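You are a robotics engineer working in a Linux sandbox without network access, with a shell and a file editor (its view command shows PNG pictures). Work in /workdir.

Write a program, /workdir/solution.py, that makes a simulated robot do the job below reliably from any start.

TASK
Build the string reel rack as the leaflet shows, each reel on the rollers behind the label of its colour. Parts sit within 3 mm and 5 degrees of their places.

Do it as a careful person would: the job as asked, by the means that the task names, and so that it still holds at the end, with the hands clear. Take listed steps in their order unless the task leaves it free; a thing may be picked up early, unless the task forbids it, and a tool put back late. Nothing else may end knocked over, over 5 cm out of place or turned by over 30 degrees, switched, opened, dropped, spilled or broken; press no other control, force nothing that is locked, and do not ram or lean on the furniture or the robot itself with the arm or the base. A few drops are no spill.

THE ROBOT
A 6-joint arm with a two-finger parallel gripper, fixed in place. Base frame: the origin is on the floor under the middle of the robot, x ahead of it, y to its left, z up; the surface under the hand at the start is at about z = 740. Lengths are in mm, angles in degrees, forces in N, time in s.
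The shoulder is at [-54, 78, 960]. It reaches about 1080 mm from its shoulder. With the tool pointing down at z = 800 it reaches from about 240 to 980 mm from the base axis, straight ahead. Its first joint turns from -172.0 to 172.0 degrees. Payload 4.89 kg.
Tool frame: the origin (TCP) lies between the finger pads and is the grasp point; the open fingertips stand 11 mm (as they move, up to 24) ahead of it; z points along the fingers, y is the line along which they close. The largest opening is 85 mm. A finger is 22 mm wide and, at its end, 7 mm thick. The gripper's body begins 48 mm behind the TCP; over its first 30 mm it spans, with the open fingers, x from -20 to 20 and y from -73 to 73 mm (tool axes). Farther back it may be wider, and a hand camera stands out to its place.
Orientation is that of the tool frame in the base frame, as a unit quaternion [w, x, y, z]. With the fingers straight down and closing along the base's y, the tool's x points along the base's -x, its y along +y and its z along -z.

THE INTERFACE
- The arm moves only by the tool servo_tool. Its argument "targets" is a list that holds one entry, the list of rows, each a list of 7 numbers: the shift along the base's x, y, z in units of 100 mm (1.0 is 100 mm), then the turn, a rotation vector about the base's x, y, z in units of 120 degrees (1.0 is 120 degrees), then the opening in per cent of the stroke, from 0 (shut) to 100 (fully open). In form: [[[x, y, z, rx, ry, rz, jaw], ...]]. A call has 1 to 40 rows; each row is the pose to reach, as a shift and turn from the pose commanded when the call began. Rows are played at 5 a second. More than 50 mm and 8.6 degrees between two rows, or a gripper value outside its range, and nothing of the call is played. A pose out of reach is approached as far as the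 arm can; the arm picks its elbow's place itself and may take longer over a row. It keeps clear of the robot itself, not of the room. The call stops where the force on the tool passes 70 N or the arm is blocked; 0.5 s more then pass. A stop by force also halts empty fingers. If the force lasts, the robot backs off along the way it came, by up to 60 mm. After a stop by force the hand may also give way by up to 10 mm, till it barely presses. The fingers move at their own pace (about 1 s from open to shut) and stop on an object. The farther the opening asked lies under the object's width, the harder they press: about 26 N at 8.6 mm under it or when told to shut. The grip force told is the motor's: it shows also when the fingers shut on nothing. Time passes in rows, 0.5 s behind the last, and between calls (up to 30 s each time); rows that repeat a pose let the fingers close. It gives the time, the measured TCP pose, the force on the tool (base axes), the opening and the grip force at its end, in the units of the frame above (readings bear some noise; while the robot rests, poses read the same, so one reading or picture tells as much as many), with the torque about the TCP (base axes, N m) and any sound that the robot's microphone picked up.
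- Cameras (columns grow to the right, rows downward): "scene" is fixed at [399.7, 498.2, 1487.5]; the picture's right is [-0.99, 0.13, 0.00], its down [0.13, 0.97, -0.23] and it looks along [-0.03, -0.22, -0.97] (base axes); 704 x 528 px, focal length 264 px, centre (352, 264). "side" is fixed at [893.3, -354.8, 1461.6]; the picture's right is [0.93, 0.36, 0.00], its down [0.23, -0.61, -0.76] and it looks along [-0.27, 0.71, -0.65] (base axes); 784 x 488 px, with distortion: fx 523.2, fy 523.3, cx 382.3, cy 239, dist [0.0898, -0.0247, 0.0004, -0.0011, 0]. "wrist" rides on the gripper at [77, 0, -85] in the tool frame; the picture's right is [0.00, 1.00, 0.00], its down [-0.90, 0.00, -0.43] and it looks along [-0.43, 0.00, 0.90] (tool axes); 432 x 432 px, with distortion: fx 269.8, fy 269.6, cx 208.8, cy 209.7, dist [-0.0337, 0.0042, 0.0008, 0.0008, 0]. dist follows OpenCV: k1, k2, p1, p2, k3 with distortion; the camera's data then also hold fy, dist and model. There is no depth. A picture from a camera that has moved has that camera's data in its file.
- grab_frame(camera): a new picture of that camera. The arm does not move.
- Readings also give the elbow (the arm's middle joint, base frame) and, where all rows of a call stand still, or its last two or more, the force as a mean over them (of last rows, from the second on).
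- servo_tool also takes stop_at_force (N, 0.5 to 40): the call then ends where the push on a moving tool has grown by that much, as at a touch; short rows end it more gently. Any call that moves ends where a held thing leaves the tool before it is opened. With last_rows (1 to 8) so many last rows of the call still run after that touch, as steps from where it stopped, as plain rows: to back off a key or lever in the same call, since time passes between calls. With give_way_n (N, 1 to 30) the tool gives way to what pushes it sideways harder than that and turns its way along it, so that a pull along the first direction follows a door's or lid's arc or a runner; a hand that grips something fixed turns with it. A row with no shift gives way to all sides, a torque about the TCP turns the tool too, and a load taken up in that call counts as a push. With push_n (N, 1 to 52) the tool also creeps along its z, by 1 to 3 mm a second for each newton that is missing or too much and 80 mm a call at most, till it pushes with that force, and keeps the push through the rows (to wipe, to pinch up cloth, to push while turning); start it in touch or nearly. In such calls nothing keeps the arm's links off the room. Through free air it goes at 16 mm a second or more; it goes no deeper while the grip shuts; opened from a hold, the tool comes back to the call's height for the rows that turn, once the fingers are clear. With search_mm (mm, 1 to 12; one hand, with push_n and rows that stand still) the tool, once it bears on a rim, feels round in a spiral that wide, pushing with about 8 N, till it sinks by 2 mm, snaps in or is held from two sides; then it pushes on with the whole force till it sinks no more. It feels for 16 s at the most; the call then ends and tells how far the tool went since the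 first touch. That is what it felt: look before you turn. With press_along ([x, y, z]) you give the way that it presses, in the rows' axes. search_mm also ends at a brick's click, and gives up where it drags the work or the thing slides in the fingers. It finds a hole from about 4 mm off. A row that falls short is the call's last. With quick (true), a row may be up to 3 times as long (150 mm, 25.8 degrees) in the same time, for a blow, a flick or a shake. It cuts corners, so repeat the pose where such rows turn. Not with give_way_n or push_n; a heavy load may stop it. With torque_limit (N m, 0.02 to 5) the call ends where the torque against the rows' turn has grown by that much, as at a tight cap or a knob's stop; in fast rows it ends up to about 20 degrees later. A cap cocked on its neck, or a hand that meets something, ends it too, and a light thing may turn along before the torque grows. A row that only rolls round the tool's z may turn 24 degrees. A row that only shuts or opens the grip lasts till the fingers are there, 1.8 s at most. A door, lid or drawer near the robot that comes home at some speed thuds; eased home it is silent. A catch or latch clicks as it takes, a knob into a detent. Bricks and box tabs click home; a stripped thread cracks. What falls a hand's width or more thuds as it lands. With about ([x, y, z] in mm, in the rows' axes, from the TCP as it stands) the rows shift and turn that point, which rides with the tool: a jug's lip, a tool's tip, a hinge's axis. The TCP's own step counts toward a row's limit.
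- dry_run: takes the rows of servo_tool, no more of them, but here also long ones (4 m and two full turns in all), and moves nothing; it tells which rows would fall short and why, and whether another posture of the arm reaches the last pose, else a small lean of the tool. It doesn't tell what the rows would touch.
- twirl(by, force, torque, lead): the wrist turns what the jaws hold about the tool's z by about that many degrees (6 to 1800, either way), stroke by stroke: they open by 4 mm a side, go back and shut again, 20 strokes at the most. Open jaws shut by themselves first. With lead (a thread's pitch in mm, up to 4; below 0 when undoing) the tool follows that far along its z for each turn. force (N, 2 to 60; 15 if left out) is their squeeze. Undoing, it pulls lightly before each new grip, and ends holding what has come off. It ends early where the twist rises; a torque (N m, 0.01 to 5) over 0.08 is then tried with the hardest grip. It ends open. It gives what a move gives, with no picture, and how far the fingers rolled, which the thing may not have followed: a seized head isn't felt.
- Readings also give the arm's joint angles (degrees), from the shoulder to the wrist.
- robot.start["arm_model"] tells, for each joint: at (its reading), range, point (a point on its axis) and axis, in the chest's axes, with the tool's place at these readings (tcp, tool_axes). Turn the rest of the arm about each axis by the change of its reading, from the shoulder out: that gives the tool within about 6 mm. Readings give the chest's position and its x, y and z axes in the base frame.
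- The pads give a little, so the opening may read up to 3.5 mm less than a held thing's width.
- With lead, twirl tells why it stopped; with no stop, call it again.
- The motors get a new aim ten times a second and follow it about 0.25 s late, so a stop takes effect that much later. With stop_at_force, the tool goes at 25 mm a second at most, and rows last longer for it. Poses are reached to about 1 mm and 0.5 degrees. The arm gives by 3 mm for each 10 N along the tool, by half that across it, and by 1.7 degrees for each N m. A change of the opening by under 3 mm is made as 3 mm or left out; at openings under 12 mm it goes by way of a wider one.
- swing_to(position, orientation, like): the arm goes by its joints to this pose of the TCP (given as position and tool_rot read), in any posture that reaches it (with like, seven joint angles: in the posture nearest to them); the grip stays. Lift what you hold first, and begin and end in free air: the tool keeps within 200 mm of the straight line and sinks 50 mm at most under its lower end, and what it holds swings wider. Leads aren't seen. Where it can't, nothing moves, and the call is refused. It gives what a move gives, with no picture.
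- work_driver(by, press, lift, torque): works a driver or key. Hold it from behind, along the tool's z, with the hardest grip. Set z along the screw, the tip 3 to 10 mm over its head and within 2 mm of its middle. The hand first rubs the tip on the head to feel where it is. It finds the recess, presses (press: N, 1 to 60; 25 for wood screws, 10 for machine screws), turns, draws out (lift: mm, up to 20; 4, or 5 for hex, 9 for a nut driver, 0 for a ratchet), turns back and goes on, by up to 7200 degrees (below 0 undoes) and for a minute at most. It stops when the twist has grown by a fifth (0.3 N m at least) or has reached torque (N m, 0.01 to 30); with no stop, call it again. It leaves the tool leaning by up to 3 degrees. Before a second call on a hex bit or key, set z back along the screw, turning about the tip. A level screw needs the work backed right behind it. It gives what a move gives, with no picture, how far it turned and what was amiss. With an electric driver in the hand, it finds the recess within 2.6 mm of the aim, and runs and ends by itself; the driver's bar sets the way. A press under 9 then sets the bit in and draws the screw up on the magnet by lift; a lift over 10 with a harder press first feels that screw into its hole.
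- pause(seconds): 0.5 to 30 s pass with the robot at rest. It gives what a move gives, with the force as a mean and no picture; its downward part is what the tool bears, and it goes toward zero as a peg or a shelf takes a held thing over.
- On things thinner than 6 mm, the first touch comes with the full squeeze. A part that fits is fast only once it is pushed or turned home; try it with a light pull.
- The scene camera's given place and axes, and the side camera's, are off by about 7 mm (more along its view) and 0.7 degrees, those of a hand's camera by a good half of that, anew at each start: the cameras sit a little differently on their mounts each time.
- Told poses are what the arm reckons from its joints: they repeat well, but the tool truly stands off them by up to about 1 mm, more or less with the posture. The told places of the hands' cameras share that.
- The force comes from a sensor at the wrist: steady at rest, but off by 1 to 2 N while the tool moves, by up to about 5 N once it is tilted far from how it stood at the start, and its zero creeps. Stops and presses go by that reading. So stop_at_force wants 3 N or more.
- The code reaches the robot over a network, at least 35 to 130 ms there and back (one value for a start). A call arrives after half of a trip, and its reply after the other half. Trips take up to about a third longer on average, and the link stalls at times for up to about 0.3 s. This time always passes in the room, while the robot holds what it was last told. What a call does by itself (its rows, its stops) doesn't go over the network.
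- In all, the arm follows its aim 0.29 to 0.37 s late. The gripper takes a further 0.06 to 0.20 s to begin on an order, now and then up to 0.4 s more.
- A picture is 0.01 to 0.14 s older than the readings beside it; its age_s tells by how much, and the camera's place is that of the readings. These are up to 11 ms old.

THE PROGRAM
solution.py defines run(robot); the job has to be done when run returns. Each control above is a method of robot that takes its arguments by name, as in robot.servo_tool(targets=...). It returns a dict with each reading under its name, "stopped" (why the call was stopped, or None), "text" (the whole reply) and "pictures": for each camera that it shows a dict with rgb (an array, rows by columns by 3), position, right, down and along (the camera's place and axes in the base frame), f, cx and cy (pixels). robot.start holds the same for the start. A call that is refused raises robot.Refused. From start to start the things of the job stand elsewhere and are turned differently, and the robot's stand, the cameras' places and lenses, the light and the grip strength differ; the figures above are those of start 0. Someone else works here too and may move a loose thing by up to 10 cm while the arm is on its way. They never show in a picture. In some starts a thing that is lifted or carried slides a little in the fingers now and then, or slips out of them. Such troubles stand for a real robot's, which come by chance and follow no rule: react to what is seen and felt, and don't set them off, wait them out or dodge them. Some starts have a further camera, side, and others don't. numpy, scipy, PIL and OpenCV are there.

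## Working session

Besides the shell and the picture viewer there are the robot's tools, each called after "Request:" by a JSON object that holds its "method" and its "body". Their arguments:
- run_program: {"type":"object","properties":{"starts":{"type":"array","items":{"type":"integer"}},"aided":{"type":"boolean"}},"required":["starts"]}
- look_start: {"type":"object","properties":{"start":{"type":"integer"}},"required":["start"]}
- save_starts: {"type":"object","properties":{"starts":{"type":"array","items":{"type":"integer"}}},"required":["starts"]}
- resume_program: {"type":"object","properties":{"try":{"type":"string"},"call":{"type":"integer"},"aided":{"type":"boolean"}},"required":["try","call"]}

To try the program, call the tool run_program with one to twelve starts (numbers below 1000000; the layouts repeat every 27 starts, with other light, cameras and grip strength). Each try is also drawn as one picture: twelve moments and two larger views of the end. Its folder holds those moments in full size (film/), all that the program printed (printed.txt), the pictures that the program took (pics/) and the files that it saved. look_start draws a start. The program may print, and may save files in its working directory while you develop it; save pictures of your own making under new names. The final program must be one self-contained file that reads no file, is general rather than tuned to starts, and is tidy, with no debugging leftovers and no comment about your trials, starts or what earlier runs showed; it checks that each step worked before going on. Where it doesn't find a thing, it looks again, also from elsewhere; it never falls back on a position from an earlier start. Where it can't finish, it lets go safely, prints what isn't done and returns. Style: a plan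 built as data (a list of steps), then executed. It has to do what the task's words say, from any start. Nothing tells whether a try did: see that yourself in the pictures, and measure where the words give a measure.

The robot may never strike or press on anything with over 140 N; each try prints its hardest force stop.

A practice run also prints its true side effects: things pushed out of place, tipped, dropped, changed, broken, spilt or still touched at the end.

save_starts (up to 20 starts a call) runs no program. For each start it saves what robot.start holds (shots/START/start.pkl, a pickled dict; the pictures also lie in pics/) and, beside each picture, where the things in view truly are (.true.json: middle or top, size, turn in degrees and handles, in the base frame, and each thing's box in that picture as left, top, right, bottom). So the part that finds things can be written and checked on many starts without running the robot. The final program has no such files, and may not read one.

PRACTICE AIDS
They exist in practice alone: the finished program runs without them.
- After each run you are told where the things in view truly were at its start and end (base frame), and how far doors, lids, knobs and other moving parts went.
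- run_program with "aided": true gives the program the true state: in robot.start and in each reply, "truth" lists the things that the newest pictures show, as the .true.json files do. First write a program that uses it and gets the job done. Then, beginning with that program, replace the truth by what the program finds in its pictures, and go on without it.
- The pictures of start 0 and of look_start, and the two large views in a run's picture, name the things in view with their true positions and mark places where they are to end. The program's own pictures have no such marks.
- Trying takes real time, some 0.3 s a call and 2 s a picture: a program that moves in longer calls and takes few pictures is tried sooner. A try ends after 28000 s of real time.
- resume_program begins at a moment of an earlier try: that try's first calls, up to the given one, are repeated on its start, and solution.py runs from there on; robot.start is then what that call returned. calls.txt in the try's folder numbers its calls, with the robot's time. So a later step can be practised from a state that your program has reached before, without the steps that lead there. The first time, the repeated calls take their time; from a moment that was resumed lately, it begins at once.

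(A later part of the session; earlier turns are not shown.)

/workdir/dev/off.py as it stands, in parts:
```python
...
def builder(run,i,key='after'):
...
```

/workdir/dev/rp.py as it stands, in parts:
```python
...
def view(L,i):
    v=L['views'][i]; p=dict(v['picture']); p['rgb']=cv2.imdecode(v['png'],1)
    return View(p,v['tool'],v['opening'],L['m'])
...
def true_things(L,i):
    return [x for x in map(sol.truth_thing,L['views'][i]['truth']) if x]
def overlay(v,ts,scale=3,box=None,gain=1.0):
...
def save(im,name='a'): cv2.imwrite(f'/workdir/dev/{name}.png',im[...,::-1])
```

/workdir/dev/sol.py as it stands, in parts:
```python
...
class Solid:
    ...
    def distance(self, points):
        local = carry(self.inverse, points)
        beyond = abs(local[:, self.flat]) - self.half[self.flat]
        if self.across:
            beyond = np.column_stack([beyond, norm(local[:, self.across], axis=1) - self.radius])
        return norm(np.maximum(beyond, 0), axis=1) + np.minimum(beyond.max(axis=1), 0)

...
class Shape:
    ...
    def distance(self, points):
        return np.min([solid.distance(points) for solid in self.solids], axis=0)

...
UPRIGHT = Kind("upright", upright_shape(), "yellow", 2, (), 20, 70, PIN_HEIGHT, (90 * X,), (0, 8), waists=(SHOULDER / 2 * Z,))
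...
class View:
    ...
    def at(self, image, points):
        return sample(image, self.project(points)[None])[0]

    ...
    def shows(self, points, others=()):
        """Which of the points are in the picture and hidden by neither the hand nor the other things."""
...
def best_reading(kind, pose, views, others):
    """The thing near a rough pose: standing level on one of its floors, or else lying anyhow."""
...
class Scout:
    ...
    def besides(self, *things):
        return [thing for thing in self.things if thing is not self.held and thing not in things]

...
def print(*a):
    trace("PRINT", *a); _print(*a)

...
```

```bash
cd /workdir && cat src/60*.py src/70*.py
```

```text
# ---------------------------------------------------------------- choosing grips

@dataclass
class Grip:
    tool: np.ndarray            # the tool's pose on the part
    width: float
    dislike: float
    then_up: np.ndarray         # the part's side that is up when it is set down
    direct: bool = False        # it may go straight into the rack, without being set down and gripped anew
    in_hand: np.ndarray = None  # the part's pose in the tool frame, once the pads have squared it
    opening: int = 0            # of the fingers on their way to the part


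# How a part that has fallen over is brought a quarter turn nearer to standing: its kind, the side that is
# up, the side that is to be up, the side that the hand is on, the way and width across, the fingertips' place.
# The last ones only carry it to where there is room for that.
TURNINGS = [(DIVIDER, Y, X, Y + X, Z, 60, (-8, 2, 0)),
            (DIVIDER, Y, -X, Y - X, Z, 60, (8, 2, 0)),
            (DIVIDER, X, Z, X + Z, Y, 16, (6, 0, 2)),
            (DIVIDER, -Z, X, X - Z, Y, 16, (6, 0, -2)),
            (DIVIDER, -Z, -X, -X - Z, Y, 16, (-6, 0, -2)),
            *((UPRIGHT, X, Z, X + Z, Y, 20, (0, 0, z)) for z in (105, 130)),
            (UPRIGHT, -Z, X, X - Z, Y, 20, (0, 0, 80)),
            *((BAR, Y, Y + side * 1.3 * Z, Y, Z, 14, (x, 4, 0)) for side in (-1, 1) for x in (0, -70, 70)),
            *((DIVIDER, Y, Y, Y, Z, 60, (x, -3, 0)) for x in (0, -18, 18)),
            *((DIVIDER, X, X, X, Y, 16, (x, 0, 0)) for x in (25, 40)),
            *((DIVIDER, up, up, up, Y, 16, z * up) for up in (Z, -Z) for z in (5, 20)),
            *((UPRIGHT, X, X, X, Y, 20, (-7, 0, z)) for z in (85, 55, 115))]


def usual_grips(kind):
    """Grips on a part that stands as it will in the rack."""
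    def grip(dislike, point, yaw, pitch, depth):
        return Grip(tool_pose(point, yaw, pitch) @ shift(z=depth - fingertip(kind.width)), kind.width, dislike, Z, True)

    leans, ends = (0, -10, 10, -20, 20), ((0, -1), (180, 1))
    if kind is DIVIDER:
        for yaw, pitch, x, z in itertools.product((0, 180), leans + (-30, 30, -40), (0, -8, 8, -16, 16), (12, 21)):
            yield grip(abs(pitch) / 8 + abs(x) / 6 + z / 4, (x, 0, z), yaw, pitch, 11)
    elif kind is ROLLER:
        for (yaw, side), pitch, x in itertools.product(ends, leans[:3], (3, 18)):
            yield grip(abs(pitch) / 3 + x / 8, (side * x, 0, 0), yaw, pitch, 7.5 - abs(pitch) / 5)
    elif kind is BAR:
        for (yaw, side), pitch, x, depth in itertools.product(ends, leans, (32, 45), (8, 5, 2)):
            yield grip(abs(pitch) / 5 + x / 8 + 8 - depth, (side * x, 0, 0), yaw, pitch, depth)
    elif kind is UPRIGHT:
        for yaw, pitch in itertools.product(range(0, 360, 15), leans):
            yield grip(abs(pitch) / 3, (0, 0, 142), yaw, pitch, 16)
    else:
        for yaw, pitch, round_rim in itertools.product((0, 180), leans + (-30, 30), (0, -15, 15, -30, 30)):
            yield grip(abs(pitch) / 10 + abs(round_rim) / 8, turn(round_rim * Y)[:3, 2] * 44, yaw, pitch, 13)


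def turning_grips(kind, up, then_up, back, across, width, tip):
    dislike, step = (45, 18) if (up == then_up).all() else (20, 8)
    dislike += norm(tip - kind.shape.centre) / 10
    for side, swing in itertools.product((-1, 1), step * np.arange(-2, 3)):
        ahead = carry(turn(swing * across), -unit(back))
        axes = np.column_stack([np.cross(side * across, ahead), side * across, ahead])
        yield Grip(pose_of(tip, axes) @ shift(z=-fingertip(width)), width, dislike + abs(swing) / 6, unit(then_up))


def grips_on(part):
    """The grips that suit the way the part lies. Where it leans, the hand leans with it or the pads square it."""
    kind = part.kind
    sorts = [(Z, usual_grips(kind))] + [(up, turning_grips(kind, up, *rest)) for of, up, *rest in TURNINGS if of is kind]
    for up, grips in sorts:
        like = max(kind.likenesses(3), key=lambda like: round((part.pose @ like)[2, :3] @ up, 5))
        tilt = angle_between((part.pose @ like)[2, :3], up)
        for grip in grips if tilt < 60 else ():
            tool, grip.in_hand, grip.then_up = part.pose @ like @ grip.tool, inv(like @ grip.tool), carry(like, grip.then_up)
            pads, level = carry(tool, (fingertip(grip.width) - 6) * Z), tool[:3, 1] * (1, 1, 0)
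            roll = angle_between(tool[:3, 1], level)
            tools = [(about(pads, aligning(tool[:3, 1], level)) @ tool, roll / 2)] + [(tool, roll / 4)] * int(roll > 7)
            if tilt > 7 and grip.direct:
                grip.direct, grip.dislike = False, grip.dislike + 15
            for (tool, skew), (gap, narrowness) in itertools.product(tools, ((14, 0), (7, 3), (4, 6), (24, 6))):
                yield replace(grip, tool=inv(part.pose) @ tool, opening=grip.width + gap, dislike=grip.dislike + skew + narrowness)


def clearance(points, things, enough=60.0):
    """The least distance from the points to the things, as far as it is under what is enough."""
    for thing in things:
        near = points[norm(points - thing.centre, axis=1) < thing.kind.shape.radius + enough]
        if len(near):
            enough = min(enough, thing.distance(near).min())
    return enough


def swept(points, poses):
    return np.vstack([carry(pose, points) for pose in poses])


def clears_floor(hand, tool, floor):
    """The fingertips may come close to the floor; the rest of the hand must stay well above it."""
    return (carry(tool, hand)[:, 2] - floor > np.clip(-hand[:, 2] / 4, 1, 20)).all()


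def cheapest_first(choices, *further_costs):
    """The choices of (dislike, choice) pairs by rising total cost. Further costs are reckoned only at need."""
    queue = [(dislike, 0, number, choice) for number, (dislike, choice) in enumerate(choices)]
    heapq.heapify(queue)
    while queue and queue[0][0] < np.inf:
        cost, reckoned, number, choice = heapq.heappop(queue)
        if reckoned == len(further_costs):
            trace("choice", cost)
            yield choice
        else:
            heapq.heappush(queue, (cost + further_costs[reckoned](choice), reckoned + 1, number, choice))


# ---------------------------------------------------------------- keeping track of things

SWEEP = ((-10, 780), (8, 760), (25, 640), (45, 560), (62, 640), (52, 760))     # bearing and distance
SWEEP_LEVEL = TABLE + 400
ROUND = ((-110, -5, 300), (-20, -20, 300), (70, 5, 300))                       # swing, pitch and distance
CLOSE = ((100, -10, 210), (10, -5, 210), (-80, -10, 210))
FURTHER_PLACES = ((60, 800), (55, 500), (30, 500), (35, 800), (5, 850), (0, 550))
SEATED = 3.5


def on_table(direction, distance):
    return carry(turn(direction * Z), (distance, 0, TABLE))


class Scout:
    """Moves the hand about the things, looks at them, and knows where they are."""

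    def __init__(self, robot):
        self.robot, self.arm, self.camera = robot, Arm(robot), Camera()
        self.things, self.base, self.room = [], None, None
        self.held = self.grip = self.in_hand = None
        self.plan, self.built, self.used_grips = [], {}, []

    def besides(self, *things):
        return [thing for thing in self.things if thing is not self.held and thing not in things]

    def loose_parts(self):
        return [thing for thing in self.besides(*self.built.values()) if thing.kind in PARTS]

    def bulk(self, opening=FULL_OPENING):
        """Points on the hand and on what it holds, in the tool frame."""
        if not self.held:
            return hand_shape(round(opening)).skin[::3]
        return np.vstack([hand_shape(self.grip.width).skin[::3], carry(self.in_hand, self.held.kind.shape.skin)])

    def space(self, points, poses, things):
        """The least distance of the things from the forearm and from these points of the tool frame."""
        forearm = np.vstack([self.arm.forearm(pose) for pose in poses])
        return min(clearance(swept(points, poses), things), clearance(forearm, things, 130) - FOREARM_RADIUS)

    def airy(self, bulk, poses):
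        return swept(bulk, poses)[:, 2].min() > TABLE + 90 and self.space(bulk, poses, self.besides()) > 35

    def overreach(self, points, pose):
        """How far the wrist, or these points of the tool frame, reach to where a wall may be, side by side."""
        free = self.room.free
        return np.maximum(free.excess(carry(pose, points)), free.excess(self.arm.forearm(pose)[:4]) + FOREARM_RADIUS)

    def off_walls(self, pose, bulk, allowed=10.0):
        for _ in range(8):
            excess = self.overreach(bulk, pose) - allowed
            if excess.max() < 1:
                break
            pose = pose_of(-excess.max() * self.room.free.outward[excess.argmax()]) @ pose
        return pose

    def go(self, goal, jaw=None):
        """Rises as far as it takes, crosses over the things and comes straight down to the goal."""
        arm, bulk = self.arm, self.bulk(max(self.arm.opening, jaw or 0))
        for level in max(arm.aim[2, 3], goal[2, 3]) + np.arange(0, 500, 25):
            up, down = arm.ascent(arm.aim, level), arm.ascent(goal, level)[::-1]
            across = [arm.within_reach(pose) for pose in arm.line(up[-1], down[0], 40)]
            if self.room:
                allowed = max(*self.overreach(bulk, up[-1]), *self.overreach(bulk, down[0]), 10)
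                across = [self.off_walls(pose, bulk, allowed) for pose in across]
            if self.airy(bulk, across):
                break
        arm.move(*up[1:], *across, *down[1:], jaw=jaw, rest=2)

    def look(self):
        picture = self.robot.grab_frame(camera="wrist")["pictures"]["wrist"]
        view = View(picture, self.arm.pose, self.arm.opening, self.camera)
        if self.held:
            self.held.pose = view.tool @ self.in_hand
        record(self, view, picture)
        return view

    def look_at(self, point, swing, pitch, distance):
        """A view of the point, from as near to the wanted place as things and walls allow."""
        yaw, bulk = bearing(point) + swing, self.bulk()
        eye = point - distance * tool_pose(point, yaw, pitch + CAMERA_LEAN)[:3, 2]
        goal = tool_pose(eye, yaw, pitch) @ pose_of(-CAMERA_IN_TOOL)
        for _ in range(15):
            goal = self.arm.within_reach(self.off_walls(goal, bulk))
            if self.airy(bulk, [goal]):
                break
            goal = shift(z=25) @ goal
        self.go(goal, None if self.held else FULL_OPENING)
        view = self.look()
        if self.held:
            view.free &= view.beside(self.held.kind.shape, self.held.pose, 12)
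        return view

    def look_round(self, point, stands=ROUND):
        return [self.look_at(np.array([*point[:2], TABLE + 25]), *stand) for stand in stands]

    def search(self, name, views, read, hints=(), credible=CREDIBLE):
        """Reads a thing from the views, and adds views till the reading is credible.

        A weak reading gets a closer look, and gains credit with each other place that shows nothing better.
        """
        reading, examined = read(views), []
        places = [*hints, *(on_table(*place) for place in FURTHER_PLACES)]
        while reading.merit < credible:
            trace("missing", name, reading.merit)
            if reading.merit > credible / 2 and all(norm(reading.thing.centre - point) > 60 for point in examined):
                examined.append(reading.thing.centre)
                views += self.look_round(reading.thing.centre, CLOSE)
            elif places:
                views += self.look_round(places.pop(0))
                credible *= 0.94
            else:
                raise Failure(f"the {name} is not to be found")
            reading = max(reading, read(views[-6:]))
        trace("found", name, reading.merit, reading.thing.centre, turn_vector(reading.thing.pose))
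        return reading.thing

    def move_base(self, pose):
        self.base.pose = pose
        for step, part in self.built.items():
            part.pose = pose @ step.seat

    def read_base(self, views):
        poses = [self.base.pose] if self.base else []
        best = Reading()
        for pose in itertools.chain(poses, likely_poses(BASE, views, [], [0 * X], BASE.floors, 5)):
            best = max(best, best_reading(BASE, pose, views, [Thing(step.kind, pose @ step.seat) for step in self.built]))
            if best.merit > 0.7:
                break
        return best

    def calibrate(self, views):
        """Corrects the camera's mount on the base, trying the base both ways round."""
        first_error, results = self.camera.error, []
        for pose in (self.base.pose, about(self.base.centre, turn(180 * Z)) @ self.base.pose):
            self.camera.error = first_error
            fit = fit_edges(Thing(BASE, pose), views, self.besides(self.base), pose, LEVEL, (8, 6, 4, 2.5, 1.5, 1.5), True)
            results.append((fit, self.camera.error))
        fit, self.camera.error = max(results, key=lambda result: result[0].support)
        trace("calibrated", [r[0].support for r in results], spot(self.camera.error), turn_vector(self.camera.error))
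        self.base.pose = fit.pose
        return fit.support

    def survey(self):
        """Finds the whole kit and calibrates the camera. Gives the colours of the labels."""
        views, self.base, self.camera = [], None, Camera()
        for direction, distance in SWEEP:
            self.go(self.arm.within_reach(turn(direction * Z) @ tool_pose((distance, 0, SWEEP_LEVEL), 0, -8)), FULL_OPENING)
            views.append(self.look())
        self.camera.tint = table_tint(views)
        leaflet = find(LEAFLET, views, [])
        self.things = [leaflet.thing] if leaflet.merit > 0.2 else []
        self.room = Room(views, self.things)
        self.base = self.search(BASE.name, views, self.read_base, credible=0.25)
        self.calibrate(views)
        self.things = [self.base]
        self.note_tall_things(views)
        views += self.look_round(self.base.centre, ROUND + CLOSE)
        if self.calibrate(views) < 0.6:
            raise Setback("the base is not seen clearly")
        self.things = [self.base]
        self.note_tall_things(views)
        self.complete(views)
        self.room = Room(views, self.things)
        return read_labels(self.base, views)

    def note_tall_things(self, views):
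        for kind in (LEAFLET, UPRIGHT, UPRIGHT, *REELS.values()):
            reading = find(kind, views, self.things)
            trace("tall", kind.name, reading.merit, reading.thing and reading.thing.centre)
            if reading.merit > CREDIBLE:
                self.things.append(reading.thing)
        self.room = Room(views, self.things)

    def complete(self, views, lost=()):
        """Searches for the parts that are missing, first where they were lost."""
        for kind, count in PARTS.items():
            guesses = [thing.pose for thing in lost if thing.kind is kind]
            hints = [spot(pose) for pose in guesses] + [thing.centre for thing in self.loose_parts() if thing.kind is kind][:1]
            guesses += [self.base.pose @ step.seat for step in self.plan if step.kind is kind and step not in self.built]
            for _ in range(count - sum(thing.kind is kind for thing in self.things)):
                read = functools.partial(find, kind, known=self.besides(), guesses=guesses)
                self.things.append(self.search(kind.name, views, read, hints))

    def in_sight(self, thing, views):
        return sum(view.shows(thing.core, self.besides(thing, self.base)).mean() > 0.5 for view in views) > 1

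    def is_seated(self, step, views):
        """Whether the views show the step's part down in its seat, rather than riding on a rim."""
        part, kind = self.built[step], step.kind
        others, frame = self.besides(part), pose_of(part.centre)
        slope = np.degrees(kind.engage / (2 * kind.shape.radius))
        riding = [Thing(kind, shift(z=kind.engage / 2) @ part.pose @ turn(angle * Y)) for angle in (-slope, 0, slope)]
        fit = max(fit_edges(part, views, others, frame, (1, 1, 1, 0.5, 0.5, 0.5), (3, 2, 1.5)),
                  *(fit_edges(rider, views, others, frame, LOOSE).doubted(0.05) for rider in riding))
        trace("seated?", step, fit.merit, fit.samples, Thing(kind, fit.pose).misfit(part.pose))
        return fit.merit > 0.45 and Thing(kind, fit.pose).misfit(part.pose) < SEATED

    def faulty_steps(self, views):
        """Finds the base anew, and gives the steps done whose parts are seen not to sit right."""
        self.move_base(self.search(BASE.name, views, self.read_base).pose)
        return [step for step, part in self.built.items() if self.in_sight(part, views) and not self.is_seated(step, views)]

    def review(self, point, lost=()):
        """Looks round a point, and finds anew whatever is not where it was thought to be."""
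        views, lost = self.look_round(point), list(lost)
        self.things = [thing for thing in self.things if thing not in lost]
        if norm((self.base.centre - point)[:2]) < 150:
            for step in self.faulty_steps(views):
                del self.built[step]
        for part in [part for part in self.loose_parts() if self.in_sight(part, views)]:
            reading = best_reading(part.kind, part.pose, views, self.besides(part))
            trace("reviewed", part.kind.name, reading.merit, reading.thing and reading.thing.centre - part.centre)
            if reading.merit > 0.6:
                part.pose = reading.thing.pose
            else:
                self.things.remove(part)
                lost.append(part)
        self.complete(views, lost)
        for step, part in itertools.product(self.plan, self.loose_parts()):
            if part.kind is step.kind and part.misfit(self.base.pose @ step.seat) < SEATED:
                self.built[step] = part
```

```bash
cd /workdir && cat src/80*.py; echo ------; cat dev/hooks.py dev/stage2.py dev/scen2.py
```

```text
# ---------------------------------------------------------------- building

SLIDES, SWINGS = range(-4, 31, 2), (-9, -6, -4, -2, 2, 4, 6, 9)
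NUDGES = [3 * Y, -3 * Y] + [x * X for x in (0, -3, 3, -7, 7, -11, 11, -15, 15)]
OFFSETS = [0 * X] + [carry(turn(angle * Z), radius * X) for radius in (1.2, 2.4) for angle in (0, 120, 240, 60, 180, 300)]
TRIES = 16


def persist(action, *arguments):
    """Does the action, starting it anew after a setback or two."""
    for _ in range(3):
        try:
            return action(*arguments)
        except Setback as setback:
            print(f"{action.__name__}: {setback}")
    raise Failure("the setbacks do not end")


class Builder(Scout):
    """Picks parts up and sets them into the rack."""

    def crowding(self, points, tool, things, ample=8.0):
        """The cost of coming straight down to a pose close to things or walls; endless for a collision."""
        way = [self.arm.within_reach(shift(z=z) @ tool) for z in (0, 15, 40, 70, 100, 140, 180)]
        excess = self.overreach(points, tool).max()
        space = self.space(points, way, things) if excess < 90 and self.space(points, way[:1], things) > 0 else 0
        return 30 * (max(ample - space, 0) / ample) ** 2 + 1.3 * max(excess - 20, 0) if space > 0 else np.inf

    def awkwardness(self, tool, lift):
        """How little the arm likes to work at a pose; endless if it cannot."""
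        if angle_between(tool[:3, 2], -Z) > 64 or not (self.arm.reaches(tool) and self.arm.reaches(shift(z=lift) @ tool)):
            return np.inf
        return abs(self.arm.posture(tool)[2]) / 90

    def grip_cost(self, part, grip):
        """A grip costs more for each time that it has been used there without getting the part built in."""
        tool, open_hand = part.pose @ grip.tool, hand_shape(grip.opening).skin
        shut_hand = hand_shape(grip.width).skin
        hand = np.vstack([open_hand, shut_hand[shut_hand[:, 2] > fingertip(grip.opening) + 1] - Z])
        floor = TABLE + 8 * (part.skin[:, 2].min() > TABLE + 5)
        cost = self.awkwardness(tool, part.kind.lift)
        if cost == np.inf or not clears_floor(hand, tool, floor):
            return np.inf
        if clearance(swept(open_hand, [shift(z=z) @ tool for z in (0, 10, 20)]), [part], 5) < 1.2:
            return np.inf
        cost += sum(15 * np.exp(-norm(spot(used) - spot(tool)) / 8) for used in self.used_grips)
        return cost + self.crowding(hand, tool, self.besides(part))

    def choose_grip(self, parts, step=None):
        """The part that is easiest to take and the grip for it, or None. With a step, the grip must suit that too."""
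        choices = [(grip.dislike, (part, grip)) for part in parts for grip in grips_on(part)]
        for part, grip in cheapest_first(choices, lambda choice: self.grip_cost(*choice)):
            if not (step and step.takes(part, grip)) or self.choose_target(step, part, grip.in_hand) is not None:
                return part, grip
        return None

    def see_closely(self, part, least):
        """Corrects the pose of the part below the hand."""
        view = self.look()
        nudges = carry(turn(bearing(view.tool[:3, 0]) * Z), NUDGES)
        fit = max(fit_edges(Thing(part.kind, pose_of(nudge) @ part.pose), [view], self.besides(part), pose_of(part.centre),
                            (3, 3, 0.1, 0.03, 0.03, 2)).doubted(norm(nudge) / 200) for nudge in nudges)
        trace("fit part", fit.merit, fit.samples, spot(inv(part.pose) @ fit.pose), turn_vector(inv(part.pose) @ fit.pose))
        if fit.merit < least:
            raise Setback(f"the {part.kind.name} is not where it was")
        part.pose = fit.pose

    def pick(self, part, grip, least):
        arm, kind = self.arm, part.kind
        trace("grip", kind.name, part.centre, spot(grip.tool), "lean", angle_between((part.pose @ grip.tool)[:3, 2], -Z), grip.opening, None if grip.direct else grip.then_up)
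        self.used_grips.append(part.pose @ grip.tool)
        self.go(arm.within_reach(shift(z=65) @ part.pose @ grip.tool), grip.opening)
        self.see_closely(part, least)
        tool = part.pose @ grip.tool
        arm.move(arm.within_reach(shift(z=50) @ tool))
        arm.move(tool, step=5, stop_at_force=5)
        if arm.pose[2, 3] - tool[2, 3] > 3.5:
            raise Setback(f"the fingers met something beside the {kind.name}")
        arm.set_jaw(0)
        trace("gripped", arm.opening, arm.force, spot(inv(arm.pose) @ tool))
        if not -4 < arm.opening - grip.width < 6:
            arm.set_jaw(grip.opening)
            raise Setback(f"the fingers missed the {kind.name}")
        miss = inv(arm.pose) @ tool
        self.held, self.grip = part, grip
        self.in_hand = pose_of(spot(miss) * (1, 0, 1)) @ turn(turn_vector(miss) * Y) @ grip.in_hand

    def lift(self):
        """Lifts the gripped part free. One that has slid far in the fingers is put back to be gripped anew."""
        arm, part, firm = self.arm, self.held, Thing(self.held.kind, self.in_hand)
        arm.move(shift(z=part.kind.lift) @ arm.aim, step=12, rest=1)
        self.see_held(self.look())
        if norm(Thing(part.kind, self.in_hand).centre - firm.centre) > (28 if part.kind is UPRIGHT else 12):
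            self.lower()
            self.let_go(8)
            raise Setback(f"the {part.kind.name} slid too far in the fingers")
        if arm.opening > self.grip.width + 2:
            self.grip.direct = False

    def lower(self):
        """Goes straight down till the hand or what it holds meets something."""
        self.arm.move(shift(z=TABLE + 25 - self.arm.aim[2, 3]) @ self.arm.aim, step=4, stop_at_force=4)

    def holds(self):
        return self.arm.opening > self.grip.width - 6

    def see_held(self, view):
        """Finds how the held part has slid or swung in the fingers. Tells whether it is seen there."""
        if not self.holds():
            raise Setback(f"the {self.held.kind.name} slipped out")
        part, pads = self.held, view.tool @ shift(z=fingertip(self.grip.width) - 8)
        along = 0.1 if part.kind is UPRIGHT else 1
        play = 0.5 if part.kind is UPRIGHT or not self.grip.direct else 0.03

        def fit_from(pose, sink, swing):
            leeway = (along, 0.2, sink, 0.2, swing, 0.2)
            return fit_edges(Thing(part.kind, pose), [view], self.besides(), pads, leeway, (4, 2.5, 1.5))

        fit = max(fit_from(part.pose, 0.15, play),
                  *(fit_from(shift(z=-slide) @ part.pose, 1, play).doubted(0.1 + abs(slide) / 600) for slide in SLIDES))
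        if part.kind.spin_axis != 1:
            fit = max(fit, *(fit_from(pads @ turn(angle * Y) @ inv(pads) @ pose, 1, 2).doubted(0.15)
                             for angle in SWINGS for pose in (part.pose, fit.pose)))
        d = inv(pads) @ fit.pose @ inv(part.pose) @ pads
        trace("fit held", fit.merit, fit.samples, spot(d), turn_vector(d), "centre", carry(inv(view.tool) @ fit.pose, part.kind.shape.centre))
        if fit.merit > 0.3:
            part.pose, self.in_hand = fit.pose, inv(view.tool) @ fit.pose
        return fit.merit > 0.3

    def see_base(self, view):
        base = self.base
        fit = fit_edges(base, [view], self.besides(base) + [self.held], base.pose, (1, 1, 0.1, 0.01, 0.01, 0.6), (3, 2, 1.5))
        trace("fit base", fit.support, fit.samples, spot(inv(base.pose) @ fit.pose), turn_vector(inv(base.pose) @ fit.pose))
        if fit.support < 0.55:
            raise Setback("the base is not where it was", base.centre)
        self.move_base(fit.pose)

    def choose_target(self, step, part, in_hand):
        """Of the part's poses that all fill the seat, the one that suits the hand best."""
        kind, choices = step.kind, []
        for like in kind.likenesses(3):
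            tool = self.base.pose @ step.seat @ like @ inv(in_hand)
            dislike = angle_between(tool[:3, 2], -Z) / 5 + self.awkwardness(tool, kind.engage + 30)
            if kind is UPRIGHT:
                dislike += (angle_between(tool[:3, 0], self.base.pose[:3, :3] @ spot(step.seat)) / 50) ** 2
            choices.append((dislike, (tool, step.seat @ like)))
        hand = hand_shape(kind.width + 8).skin
        for _, target in cheapest_first(choices, lambda choice: self.crowding(hand, choice[0], self.besides(part))):
            return target
        return None

    def insert(self, step):
        """Brings the held part into its seat, aiming anew each time it lands on a rim. Tells whether it is in."""
        arm, kind, target = self.arm, step.kind, self.choose_target(step, self.held, self.in_hand)
        if target is None:
            return False
        snug = kind in (DIVIDER, UPRIGHT, BAR)

        def goal(height=0.0):
            return shift(z=height) @ self.base.pose @ target @ inv(self.in_hand)

        def sight():
            view = self.look()
            seen = self.see_held(view)
            self.see_base(view)
            return seen

        rack_top = max(thing.skin[:, 2].max() for thing in (self.base, *self.built.values()))
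        over_rack = rack_top + 20 - carry(self.base.pose @ target, kind.shape.skin)[:, 2].min()
        self.go(arm.within_reach(goal(over_rack)))
        if not sight():
            return False
        arm.move(arm.within_reach(goal(over_rack)))
        offset, further_offsets = 0 * X, iter(OFFSETS)
        for attempt in range(len(OFFSETS)):
            arm.move(goal(kind.engage + 20), step=8 if attempt else 30, rest=1)
            if attempt or over_rack > kind.engage + 70:
                sight()
            aside = pose_of(offset + stage_offset(step, attempt))
            arm.settle(aside @ goal(kind.engage + 5), carry(self.in_hand, kind.ends), 0.35 if snug else 0.7)
            before = spot(arm.pose) - spot(goal())
            touched = arm.move(aside @ goal(-12), step=2.5, stop_at_force=10 if snug else 5)
            heights = [arm.pose[2, 3] - goal()[2, 3]]
            trace("inserted", kind.name, attempt, touched, "before", before @ arm.pose[:3, :3], "after", (spot(arm.pose) - spot(goal())) @ arm.pose[:3, :3], arm.force)
            seats = carry(self.base.pose @ target, kind.ends)
            if touched and max(heights) > kind.engage / 5 and self.see_held(self.look()):
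                heights = (carry(self.held.pose, kind.ends) - seats)[:, 2]
                trace("height", heights)
            if touched and max(heights) <= kind.engage / 5:
                return True
            arm.move(shift(z=goal(kind.engage + 12)[2, 3] - arm.aim[2, 3]) @ arm.aim, step=4)
            if max(heights) > kind.engage + 6 or norm(turn_vector(inv(self.grip.in_hand) @ self.in_hand)) > 12:
                break
            if kind is DIVIDER and np.ptp(heights) > 3:     # the slot lies toward the end that dipped in
                offset = offset + 1.2 * unit(seats[np.argmin(heights)] - seats.mean(axis=0))
            else:
                offset = next(further_offsets)
        return False

    def let_go(self, gap):
        arm = self.arm
        self.held.pose = arm.pose @ self.in_hand
        arm.set_jaw(self.grip.width + gap)
        self.held = None
        arm.move(arm.within_reach(shift(z=70) @ arm.aim), step=15, rest=1)

    def choose_resting_place(self, resting):
        """A place and a yaw at which the held part is easily set on bare table and easily taken again."""
        kind, bulk = self.held.kind, self.bulk()

        def lying(choice):
            return Thing(kind, resting(*choice) @ self.in_hand)

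        def setting_cost(choice):
            core = lying(choice).core
            margin, risk = self.room.margins(core).min(), max(180 - self.room.from_edge(core), 0) / 8
            return self.awkwardness(resting(*choice), 70) + max(90 - margin, 0) / 8 + risk if margin > 20 else np.inf

        def crowding_cost(choice):
            return self.crowding(bulk, resting(*choice), self.besides(), ample=50)

        def taking_cost(choice):
            return min(60, *(self.grip_cost(lying(choice), grip) for grip in next_grips))

        next_grips = sorted(grips_on(lying((TABLE * Z, 0))), key=lambda grip: grip.dislike)[:6]
        choices = [(abs(norm(place[:2]) - 650) / 40 + norm(place - spot(self.arm.pose)) / 150, (place, yaw))
                   for place in self.room.bare_spots for yaw in range(0, 360, 20)]
        for choice in cheapest_first(choices, setting_cost, crowding_cost, taking_cost):
            return choice
        raise Setback(f"there is no room to set the {kind.name} down")

    def set_aside(self):
        """Sets the held part down on bare table, turned as its grip intends."""
        arm, part = self.arm, self.held

        def resting(place, yaw):
            tool = turn(yaw * Z) @ aligning((DOWN @ self.in_hand)[:3, :3] @ self.grip.then_up, Z) @ DOWN
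            lying = Thing(part.kind, tool @ self.in_hand)
            return pose_of(place - (*lying.centre[:2], lying.skin[:, 2].min())) @ tool

        self.see_held(self.look())
        choice = self.choose_resting_place(resting)
        trace("set aside", *choice)
        self.go(shift(z=45) @ resting(*choice))
        self.see_held(self.look())
        arm.move(shift(z=35) @ resting(*choice))
        arm.move(shift(z=-12) @ resting(*choice), step=2.5, stop_at_force=4)
        self.let_go(14)

    def draw_out(self, part):
        """Sets the shut fingers on a part that has no room for a grip, and draws it to where it has more."""
        arm, hand, others, from_edge = self.arm, hand_shape(0).skin, self.besides(part), self.room.from_edge
        top = max(part.skin, key=lambda point: point[2] - 2 * norm((point - part.centre)[:2]))

        def drawing_cost(choice):
            tool, way = choice
            gaps = [clearance(part.core + share * way + 2 * Z, others, 25) for share in (0, 0.3, 0.6, 1)]
            if min(gaps) < min(gaps[0], 0) or from_edge(part.core + way) < min(from_edge(part.core), 15):
                return np.inf
            cost = self.awkwardness(tool, 70) + 25 - gaps[-1] + max(80 - from_edge(part.core + way), 0) / 2
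            return cost + sum(self.crowding(hand, pose_of(share * way) @ tool, others) for share in (0, 0.5, 1))

        tools = [(tool_pose(top, yaw, pitch) @ shift(z=-fingertip(0)), abs(pitch) / 5)
                 for yaw in range(0, 360, 30) for pitch in (0, -20, 20, -35)]
        choices = [(dislike, (tool, carry(turn(angle * Z), 45 * X))) for tool, dislike in tools for angle in range(0, 360, 30)]
        for tool, way in cheapest_first(choices, drawing_cost):
            trace("draw out", part.centre, way, tool[:3, 2])
            self.go(arm.within_reach(shift(z=40) @ tool), 0)
            if arm.move(shift(z=-8) @ tool, step=4, stop_at_force=4):
                arm.move(pose_of(way) @ arm.aim, step=4, push_n=6, press_along=[0, 0, -1])
            arm.move(arm.within_reach(shift(z=70) @ arm.aim), step=15)
            return
        raise Setback(f"there is no room to grip the {part.kind.name}", part.centre)

    def carry_out(self, step, first_try):
        """One go at a step. A part that lies badly, or is in the way, is only set down anew."""
        if not self.held:
            strays = [part for part in self.loose_parts() if clearance(part.skin, [self.base, *self.built.values()]) < 6]
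            parts = strays or [part for part in self.loose_parts() if part.kind is step.kind]
            neighbours = [other for other in self.loose_parts() if other not in parts and clearance(other.skin, parts) < 40]
            choice = self.choose_grip(parts, step) or self.choose_grip(neighbours)
            if not choice:
                self.draw_out(parts[0])
                self.review(parts[0].centre)
                return
            self.pick(*choice, least=0.5 if first_try else 0.35)
            self.lift()
        part = self.held
        ready = step.takes(part, self.grip)
        if ready and self.insert(step):
            self.let_go(8)
            part.pose = self.base.pose @ step.seat
            self.built[step] = part
            if not self.is_seated(step, [self.look()]):
                self.review(self.base.centre)
        else:
            self.set_aside()
            self.review(part.centre)
            if ready:
                self.review(self.base.centre)

    def recover(self, setback):
        """Gets clear of the things after a setback, and looks at what has become of them."""
        arm, part, lost = self.arm, self.held, []
        excess = self.overreach(self.bulk(), arm.aim).max()
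        if isinstance(setback, Bump) and excess > 20:
            arm.move(self.off_walls(arm.aim, self.bulk(), excess - 10), step=5)
        if not part:
            arm.move(arm.within_reach(shift(z=70) @ arm.aim), step=15)
        else:
            arm.set_jaw(0)
            part.pose = arm.pose @ self.in_hand
            if not self.holds():
                lost = [part]
                if arm.opening > 4:
                    self.lower()
                else:
                    self.things.remove(part)
                self.let_go(8)
            elif isinstance(setback, Bump):
                self.grip.direct = False
        self.review(spot(arm.pose) if setback.place is None else setback.place, lost)

    def undone(self):
        return [step for step in self.plan if step not in self.built]

    def execute(self, plan):
        self.plan, tries = plan, dict.fromkeys(plan, 0)
        while self.undone():
            step = self.undone()[0]
            tries[step] += 1
            trace("== step", step, tries[step])
            if tries[step] > TRIES:
                raise Failure(f"{TRIES} tries did not get the {step}")
            try:
                self.carry_out(step, tries[step] == 1)
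                last_of_its_kind = all(other.kind is not step.kind for other in self.undone())
                if last_of_its_kind and self.faulty_steps(self.look_round(self.base.centre)):
                    self.review(self.base.centre)
            except Setback as setback:
                print(f"{step}: {setback}")
                persist(self.recover, setback)

    def withdraw(self):
        """Sets down what is still held and takes the hand clear of the work."""
        arm = self.arm
        if self.held:
            try:
                self.set_aside()
            except Setback:
                self.lower()
                self.let_go(14)
        self.go(turn(np.clip(bearing(spot(arm.aim)), 0, 50) * Z) @ tool_pose((520, 0, SWEEP_LEVEL), 0))


@dataclass(eq=False)
class Step:
    kind: Kind
    seat: np.ndarray            # the part's pose on the base
    where: str

    def takes(self, part, grip):
        return part.kind is self.kind and grip.direct

    def __str__(self):
        return f"{self.kind.name} {self.where}"


def make_plan(label_colours):
    """The leaflet's steps, in its order."""
    across = turn(90 * Z)
    return [*(Step(DIVIDER, shift(x, 0, DIVIDER_TOP - 30) @ across, f"into slot {n}") for n, x in enumerate(SLOTS, 1)),
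            *(Step(ROLLER, shift(0, y, ROLLER_LEVEL), f"into the {row} notches") for row, y in zip(("front", "rear"), NOTCHES)),
            *(Step(REELS[colour], shift(x, 0, REEL_LEVEL) @ across, "behind its label") for colour, x in zip(label_colours, BAYS)),
            *(Step(UPRIGHT, shift(x), f"onto pin {n}") for n, x in enumerate(PINS, 1)),
            Step(BAR, shift(z=SHOULDER + 7), "onto the uprights")]


def run(robot):
    builder = Builder(robot)
    try:
        builder.execute(make_plan(persist(builder.survey)))
        print("The rack is built.")
    except Failure as failure:
        print(f"Giving up, as {failure}. Not done: {', '.join(map(str, builder.undone())) or 'the whole rack'}.")
    try:
        builder.withdraw()
    except Setback as setback:
        print(f"The hand could not be taken clear: {setback}")
------


# ================= development hooks
import pickle as _pickle, time as _time, traceback as _tb
np.set_printoptions(suppress=True, precision=2, linewidth=200)
_LOG = {"views": [], "calls": []}
_OUT = []
_STATE = {}

def trace(*a):
    _OUT.append(f"[{len(_LOG['calls'])}] " + " ".join(str(round(float(x), 2) if isinstance(x, (float, np.floating)) else np.array(x) if isinstance(x, list) and x and isinstance(x[0], np.floating) else x) for x in a))

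def _flush():
    if _STATE.get("b") is not None and _LOG["views"] and "after" not in _LOG["views"][-1]:
        b = _STATE["b"]
        _LOG["views"][-1]["after"] = [(t.kind.name, t.pose.copy(), t in b.built.values(), t is b.held) for t in b.things]

def record(b, view, picture):
    _STATE["b"] = b
    _LOG["views"].append(dict(picture={k: v for k, v in picture.items() if k != "rgb"}, png=cv2.imencode(".png", np.asarray(picture["rgb"]))[1],
        tool=view.tool, opening=b.arm.opening, call=len(_LOG["calls"]), truth=b.robot.truth,
        before=[(t.kind.name, t.pose.copy(), t in b.built.values(), t is b.held) for t in b.things]))
    trace("view", len(_LOG["views"]) - 1)

def truth_thing(t):
    n, c, yaw = t["name"], np.array(t["centre"]), t.get("yaw", 0)
    P = lambda a: pose_of(c) @ turn((yaw + a) * Z)
    if n == "reel rack base": return Thing(BASE, P(0) @ shift(0, 11, -1))
    if n == "black divider": return Thing(DIVIDER, P(90) @ turn(t["tilt"] * X))
    if n == "steel roller": return Thing(ROLLER, P(90))
    if n == "yellow upright": return Thing(UPRIGHT, P(0) @ shift(z=-93))
    if n == "wooden top bar": return Thing(BAR, P(0) @ turn(t["tilt"] * X))
    if n == "reel rack leaflet": return Thing(LEAFLET, P(0) @ shift(z=-133))
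    if "string reel" in n: return Thing(REELS[n.split()[0]], P(0))

def truth_things(robot):
    return [x for x in map(truth_thing, robot.truth) if x]

def stage_offset(step, attempt): return 0 * X

class _Robot:
    def __init__(s, r):
        s.r, s.start, s.Refused, s.truth = r, r.start, r.Refused, r.start.get("truth")
    def __getattr__(s, name):
        def call(**kw):
            _flush()
            r = getattr(s.r, name)(**kw)
            old, s.truth = s.truth, r.get("truth", s.truth)
            _LOG["calls"].append((name, kw, {k: v for k, v in r.items() if k not in ("pictures", "wrist", "scene", "side")}))
            extra = [l for l in r["text"].split("\n") if l.split(":")[0] not in ("time_s", "position", "tool_rot", "wrist_force", "ft_torque", "grip_width", "grasp_force", "joint angles", "elbow", "chest position", "chest axes", "taken", "truth", "mean force") and not l.startswith("joints allow")]
            if extra: trace("TEXT", extra)
            if old and s.truth and "position" in r:
                for t in s.truth:
                    if all(o["name"] != t["name"] or norm(np.subtract(o["centre"], t["centre"])) > 1.8 for o in old) and any(o["name"] == t["name"] for o in old):
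                        w, x, y, z = r["tool_rot"]
                        rel = Rotation.from_quat([x, y, z, w]).inv().apply(np.subtract(t["centre"], r["position"]))
                        trace("   true", t["name"], t["centre"], t.get("yaw"), t.get("tilt"), "in tool", rel.round(1), "w", r["grip_width"])
            return r
        return call

_run = run
_print = print
def print(*a):
    trace("PRINT", *a); _print(*a)

def run(robot):
    t0 = _time.time(); r = _Robot(robot)
    try:
        _run(r)
    except Exception:
        _print(_tb.format_exc()); trace(_tb.format_exc())
    finally:
        _flush()
        if _STATE.get("b") is not None: _LOG["mount"] = _STATE["b"].camera.error
        _LOG["start"] = {k: v for k, v in robot.start.items() if k not in ("scene", "side", "wrist", "pictures")}
        _LOG["start"]["pictures"] = {"wrist": robot.start["pictures"]["wrist"]} if "wrist" in robot.start["pictures"] else {}
        _pickle.dump(_LOG, open("log.pkl", "wb")); open("trace.txt", "w").write("\n".join(_OUT) + "\n")
        _print("real", round(_time.time() - t0), "cpu", round(_time.process_time()))


# ================= staging: random drops
import os as _os, re as _re
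_N = int((_re.findall(r"start(\d+)", _os.getcwd()) or [0])[-1])
_RNG = np.random.default_rng(_N + _SEED)
_go, _cg, _mp = Builder.go, Builder.choose_grip, make_plan
_COUNT = {"drops": 0, "drags": 0}
def _g(self, goal, jaw=None):
    if self.held and norm((spot(goal) - spot(self.arm.aim))[:2]) > 100 and _COUNT["drops"] < _MAX and self.grip.direct and _RNG.random() < _P.get(self.held.kind.name.split()[-1], 0):
        _COUNT["drops"] += 1
        rows = []; play = self.arm.play; self.arm.play = lambda poses, **k: rows.extend(poses)
        _go(self, goal, jaw); self.arm.play = play
        k = int(_RNG.integers(0, max(len(rows) - 5, 1)))
        tilt = _RNG.uniform(-7, 7, 3) * (1, 1, 0)
        if k: play(rows[:k])
        lean = lambda p: pose_of(spot(p), (turn(tilt) @ p)[:3, :3])
        self.arm.move(lean(self.arm.aim))
        play([lean(p) for p in rows[k:k + 3]], jaw=self.grip.width + 10)
        raise Setback(f"staged drop {k}/{len(rows)}")
    return _go(self, goal, jaw)
def _c(self, parts, step=None):
    if _N in _DRAG and parts and all(abs(p.pose[2, 2]) < 0.9 and p.kind is DIVIDER for p in parts) and _COUNT["drags"] < 2 and step:
        _COUNT["drags"] += 1; _COUNT["skip"] = 1
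        return None
    if not step and _COUNT.pop("skip", 0): return None
    return _cg(self, parts, step)
Builder.go, Builder.choose_grip = _g, _c
def make_plan(c): return _mp(c)[:_STEPS]
_SEED, _MAX, _P, _DRAG, _STEPS = 0, 3, {"divider": 0.9}, (), 12
```

```bash
cd /workdir && cat dev/off.py dev/rp.py dev/ed.py dev/sum.sh dev/t.py; ls runs
```

```text
from rp import *
import time
def builder(run,i,key='after'):
    L=load(run); vs=[view(L,k) for k in range(12)]; L['m'].tint=table_tint(vs[:6])
    class R: start=L['start']; Refused=KeyError
    b=Builder(sol._Robot(R)); b.camera=L['m']; b.room=Room(vs,things(L,11)); b.things=things(L,i,key); b.base=[t for t in b.things if t.kind is BASE][0]
    b.plan=make_plan(('teal','orange','purple'))
    for s in b.plan:
        for t in b.things:
            if t.seated and t.kind is s.kind and t.misfit(b.base.pose@s.seat)<4: b.built[s]=t
    return b,L
def last(): return float([o for o in sol._OUT if 'choice' in o][-1].split()[2])
import sys,pickle,cv2,numpy as np
sys.path.insert(0,'/workdir/dev')
import sol
from sol import *
print=sol._print
from mont import mont
KINDS={k.name:k for k in [BASE,LEAFLET,*PARTS]}
def load(run):
    import glob
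    L=pickle.load(open(glob.glob(f"/workdir/runs/{run}" + ("" if "start" in run else "*") + "/log.pkl")[0],'rb'))
    m=Camera(); m.error=L.get('mount',np.eye(4)).copy(); L['m']=m
    return L
def view(L,i):
    v=L['views'][i]; p=dict(v['picture']); p['rgb']=cv2.imdecode(v['png'],1)
    return View(p,v['tool'],v['opening'],L['m'])
def things(L,i,key='after'):
    v=L['views'][i]; out=[]
    for n,p,s,h in v.get(key,v['before']):
        t=Thing(KINDS[n],p.copy()); t.seated=s; t.held=h; out.append(t)
    return out
def true_things(L,i):
    return [x for x in map(sol.truth_thing,L['views'][i]['truth']) if x]
def overlay(v,ts,scale=3,box=None,gain=1.0):
    im=cv2.resize((255*(v.rgb/255)**(1/gain)).astype(np.uint8),None,fx=scale,fy=scale,interpolation=cv2.INTER_CUBIC)
    for t in ts:
        m=match_edges(v,t,[o for o in ts if o is not t],2.5)
        if not len(m.points): continue
        for p,q,f in zip(v.project(carry(t.pose,m.points)),m.pixels,m.found):
            P=tuple(int(x) for x in np.round(((p+.5)*scale-.5)*16)); Q=tuple(int(x) for x in np.round(((q+.5)*scale-.5)*16))
            cv2.circle(im,P,16,(255,0,0) if f else (255,0,255),-1,cv2.LINE_AA,4)
            if f: cv2.circle(im,Q,12,(0,255,0),-1,cv2.LINE_AA,4)
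    if box: im=im[int(box[1]*scale):int(box[3]*scale),int(box[0]*scale):int(box[2]*scale)]
    return im
def save(im,name='a'): cv2.imwrite(f'/workdir/dev/{name}.png',im[...,::-1])
def sub(f,a,b):
    import glob
    f=glob.glob(f'/workdir/src/{f}*')[0]
    s=open(f).read(); assert s.count(a)>=1,(f,a); open(f,'w').write(s.replace(a,b))
#!/bin/bash
# short summary of traces
for d in "$@"; do echo "#### $d"; awk '
/== step/ {step=$0; if ($NF>1) print; next}
/PRINT|missing|set aside|Traceback|Error|height/ {print; next}
/calibrated/ {print; next}
/ found / {m=$0; sub(/ \[ *-?[0-9].*/,"",m); n=split(m,a," "); if (a[n]<0.56 || $1!="[22]" && $1!="[12]") print m; next}
/reviewed/ {m=$0; sub(/ (\[ *-?[0-9]|None).*/,"",m); n=split(m,a," "); if (a[n]<0.65) print; next}
/ grip / {if ($NF!="None" || $(NF-2)>12 ) print; next}
/fit (part|held|base)/ {if ($4<0.68) print; next}
/seated/ {if ($(NF-2)<0.6 || $NF>1.6) print; next}
/inserted/ {if ($0 !~ / 0 True/) print; next}
' $d/trace.txt | cut -c1-150; done
from off import *
L=load('018_start19'); ids=[i for i,v in enumerate(L['views']) if 388<v['call']<402]
b,L=builder('018_start19',ids[-1]); print([(t.kind.name,t.centre) for t in b.things if t.kind in (UPRIGHT,LEAFLET)], [t for t in L['start']['truth'] if 'leaflet' in t['name']])
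save(np.hstack([overlay(view(L,i),b.things,1.5) for i in ids[:3]]))
002_start1
004_start0
005_start0
006_start0
007_start0
008_start0
009_start1
009_start2
010_start11
010_start13
010_start15
010_start16
010_start17
010_start23
010_start24
010_start26
010_start3
010_start6
010_start7
010_start8
011_start0
012_start11
012_start17
012_start3
012_start6
013_start1
013_start10
013_start12
013_start13
013_start14
013_start15
013_start2
013_start4
013_start5
013_start7
013_start8
013_start9
014_start10
014_start25
015_start1009
015_start1015
015_start1017
015_start1018
015_start1019
015_start1020
015_start1021
015_start1022
015_start1023
015_start1024
015_start1025
015_start999
016_start11
016_start14
016_start15
016_start17
016_start3
016_start5
016_start6
016_start9
017_start0
017_start11
017_start12
017_start17
017_start18
017_start2
017_start20
017_start22
017_start23
017_start5
017_start6
017_start7
018_start0
018_start1
018_start10
018_start13
018_start19
018_start20
018_start21
018_start23
018_start3
018_start4
018_start6
018_start8
```

```bash
cd /workdir/dev && export OMP_NUM_THREADS=1 OPENBLAS_NUM_THREADS=1 && cat > t.py <<'E'
from off import *
b,L=builder('018_start19',125)
vs=[view(L,i) for i in range(120,126)]
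print(b.camera.tint)
T=[t for t in true_things(L,122) if t.kind is UPRIGHT]
print([t.centre for t in T]); print([(t.kind.name,t.centre) for t in b.things])
t=min(T,key=lambda t:norm(t.centre-(634,483,833)))
for v in vs:
    rgb=cv2.GaussianBlur(v.rgb/b.camera.tint.astype(np.float32),(0,0),0.8); hsv=cv2.cvtColor(rgb,cv2.COLOR_RGB2HSV)
    s=v.shows(t.core); print(s.mean(), np.median(v.at(hsv,t.core)[s],axis=0) if s.any() else '', v.at(v.colour('yellow'),t.core)[s].mean(), v.shows(t.core,b.besides()).mean())
print(best_reading(UPRIGHT,t.pose,vs[:3],b.besides()))
for o in b.besides(): print(o.kind.name,o.distance(t.core).min())
save(np.vstack([np.hstack([overlay(v,b.things+[t],1.3) for v in vs[:3]]),np.hstack([cv2.resize(np.dstack([v.colour('yellow')*255]*3).astype(np.uint8),None,fx=1.3,fy=1.3) for v in vs[:3]])]))
E
python3 t.py; grep -n "missing\|found" ../runs/018_start19/trace.txt | tail -20
```

```text
[1.06 1.02 0.92]
[array([625. , 344. , 853.5]), array([634. , 482. , 831.5])]
[('base', array([527.88, 278.01, 763.04])), ('leaflet', array([823.89, 517.95, 874.15])), ('upright', array([623.86, 344.09, 853.54])), ('teal reel', array([576.34, 304.26, 855.62])), ('purple reel', array([493.56, 234.89, 855.62])), ('orange reel', array([534.95, 269.58, 855.62])), ('top bar', array([348.02, 532.17, 763.  ])), ('divider', array([555.64, 286.92, 780.04])), ('divider', array([597.03, 321.6 , 780.04])), ('roller', array([512.47, 296.4 , 800.04])), ('divider', array([472.87, 217.55, 780.04])), ('roller', array([557.43, 242.75, 800.04])), ('divider', array([514.26, 252.23, 780.04]))]
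1.0 [35.5   0.53 88.69] 0.34657872 1.0
1.0 [ 35.92   0.45 119.53] 0.019810628 1.0
1.0 [38.59  0.69 88.34] 0.7983102 1.0
1.0 [35.61  0.53 92.19] 0.33224854 1.0
1.0 [ 35.71   0.45 125.87] 0.024715258 1.0
1.0 [38.59  0.68 92.87] 0.7878501 1.0
Reading(merit=np.float64(0.5721875392595928), thing=Thing(kind=Kind(name='upright', shape=<sol.Shape object at 0x7fa0bfabc2b0>, colour='yellow', spin_axis=2, flips=(), width=20, lift=70, engage=24.0, tumbles=(array([90.,  0.,  0.]),), floors=(0, 8), ends=(array([0., 0., 0.]),), waists=(array([ 0.,  0., 84.]),)), pose=array([[  0.19,   0.98,   0.  , 633.53],
       [ -0.98,   0.19,   0.  , 482.34],
       [  0.  ,  -0.  ,   1.  , 740.  ],
       [  0.  ,   0.  ,   0.  ,   1.  ]])))
base 69.26319809510134
leaflet 74.2466244933588
upright 119.74015459394604
teal reel 140.51371182444427
purple reel 246.16491903804197
orange reel 193.01459863918157
top bar 180.7258903391513
divider 174.32707646969968
divider 122.76544835327584
roller 120.08660864451215
divider 280.21969622540075
roller 162.70792643906924
divider 227.0253375100766
81:[60] found base 0.92 [527.87 278.13 763.  ] [  -0.     -0.   -140.12]
82:[60] found divider 0.66 [657.38 197.23 756.42] [ 74.74 -46.51 -35.56]
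195:[153] found base 0.82 [528.   278.22 763.01] [  -0.     -0.   -140.11]
198:[153] found divider 0.89 [587.86 358.5  792.  ] [  0.    -0.   -48.96]
302:[235] found base 0.9 [527.86 278.04 763.01] [  -0.     -0.   -140.11]
354:[273] found base 0.88 [527.95 278.13 763.02] [  -0.     -0.   -140.11]
386:[295] found base 0.85 [527.82 278.28 763.03] [  -0.     -0.   -140.11]
423:[318] found base 0.83 [527.74 278.17 763.03] [  -0.     -0.   -140.09]
457:[341] found base 0.84 [527.78 278.16 763.04] [  -0.     -0.   -140.07]
509:[378] found base 0.77 [527.88 278.01 763.04] [  -0.     -0.   -140.03]
513:[378] found upright 0.74 [630.36 480.42 831.5 ] [ -0.     0.   102.67]
531:[395] missing upright 0.04
535:[401] missing upright 0.04
539:[407] missing upright 0.04
543:[413] missing upright 0.04
547:[419] missing upright 0.04
551:[425] missing upright 0.04
555:[431] missing upright 0.04
559:[437] missing upright 0.04
560:[437] PRINT Giving up, as the upright is not to be found. Not done: upright onto pin 2, top bar onto the uprights.
```

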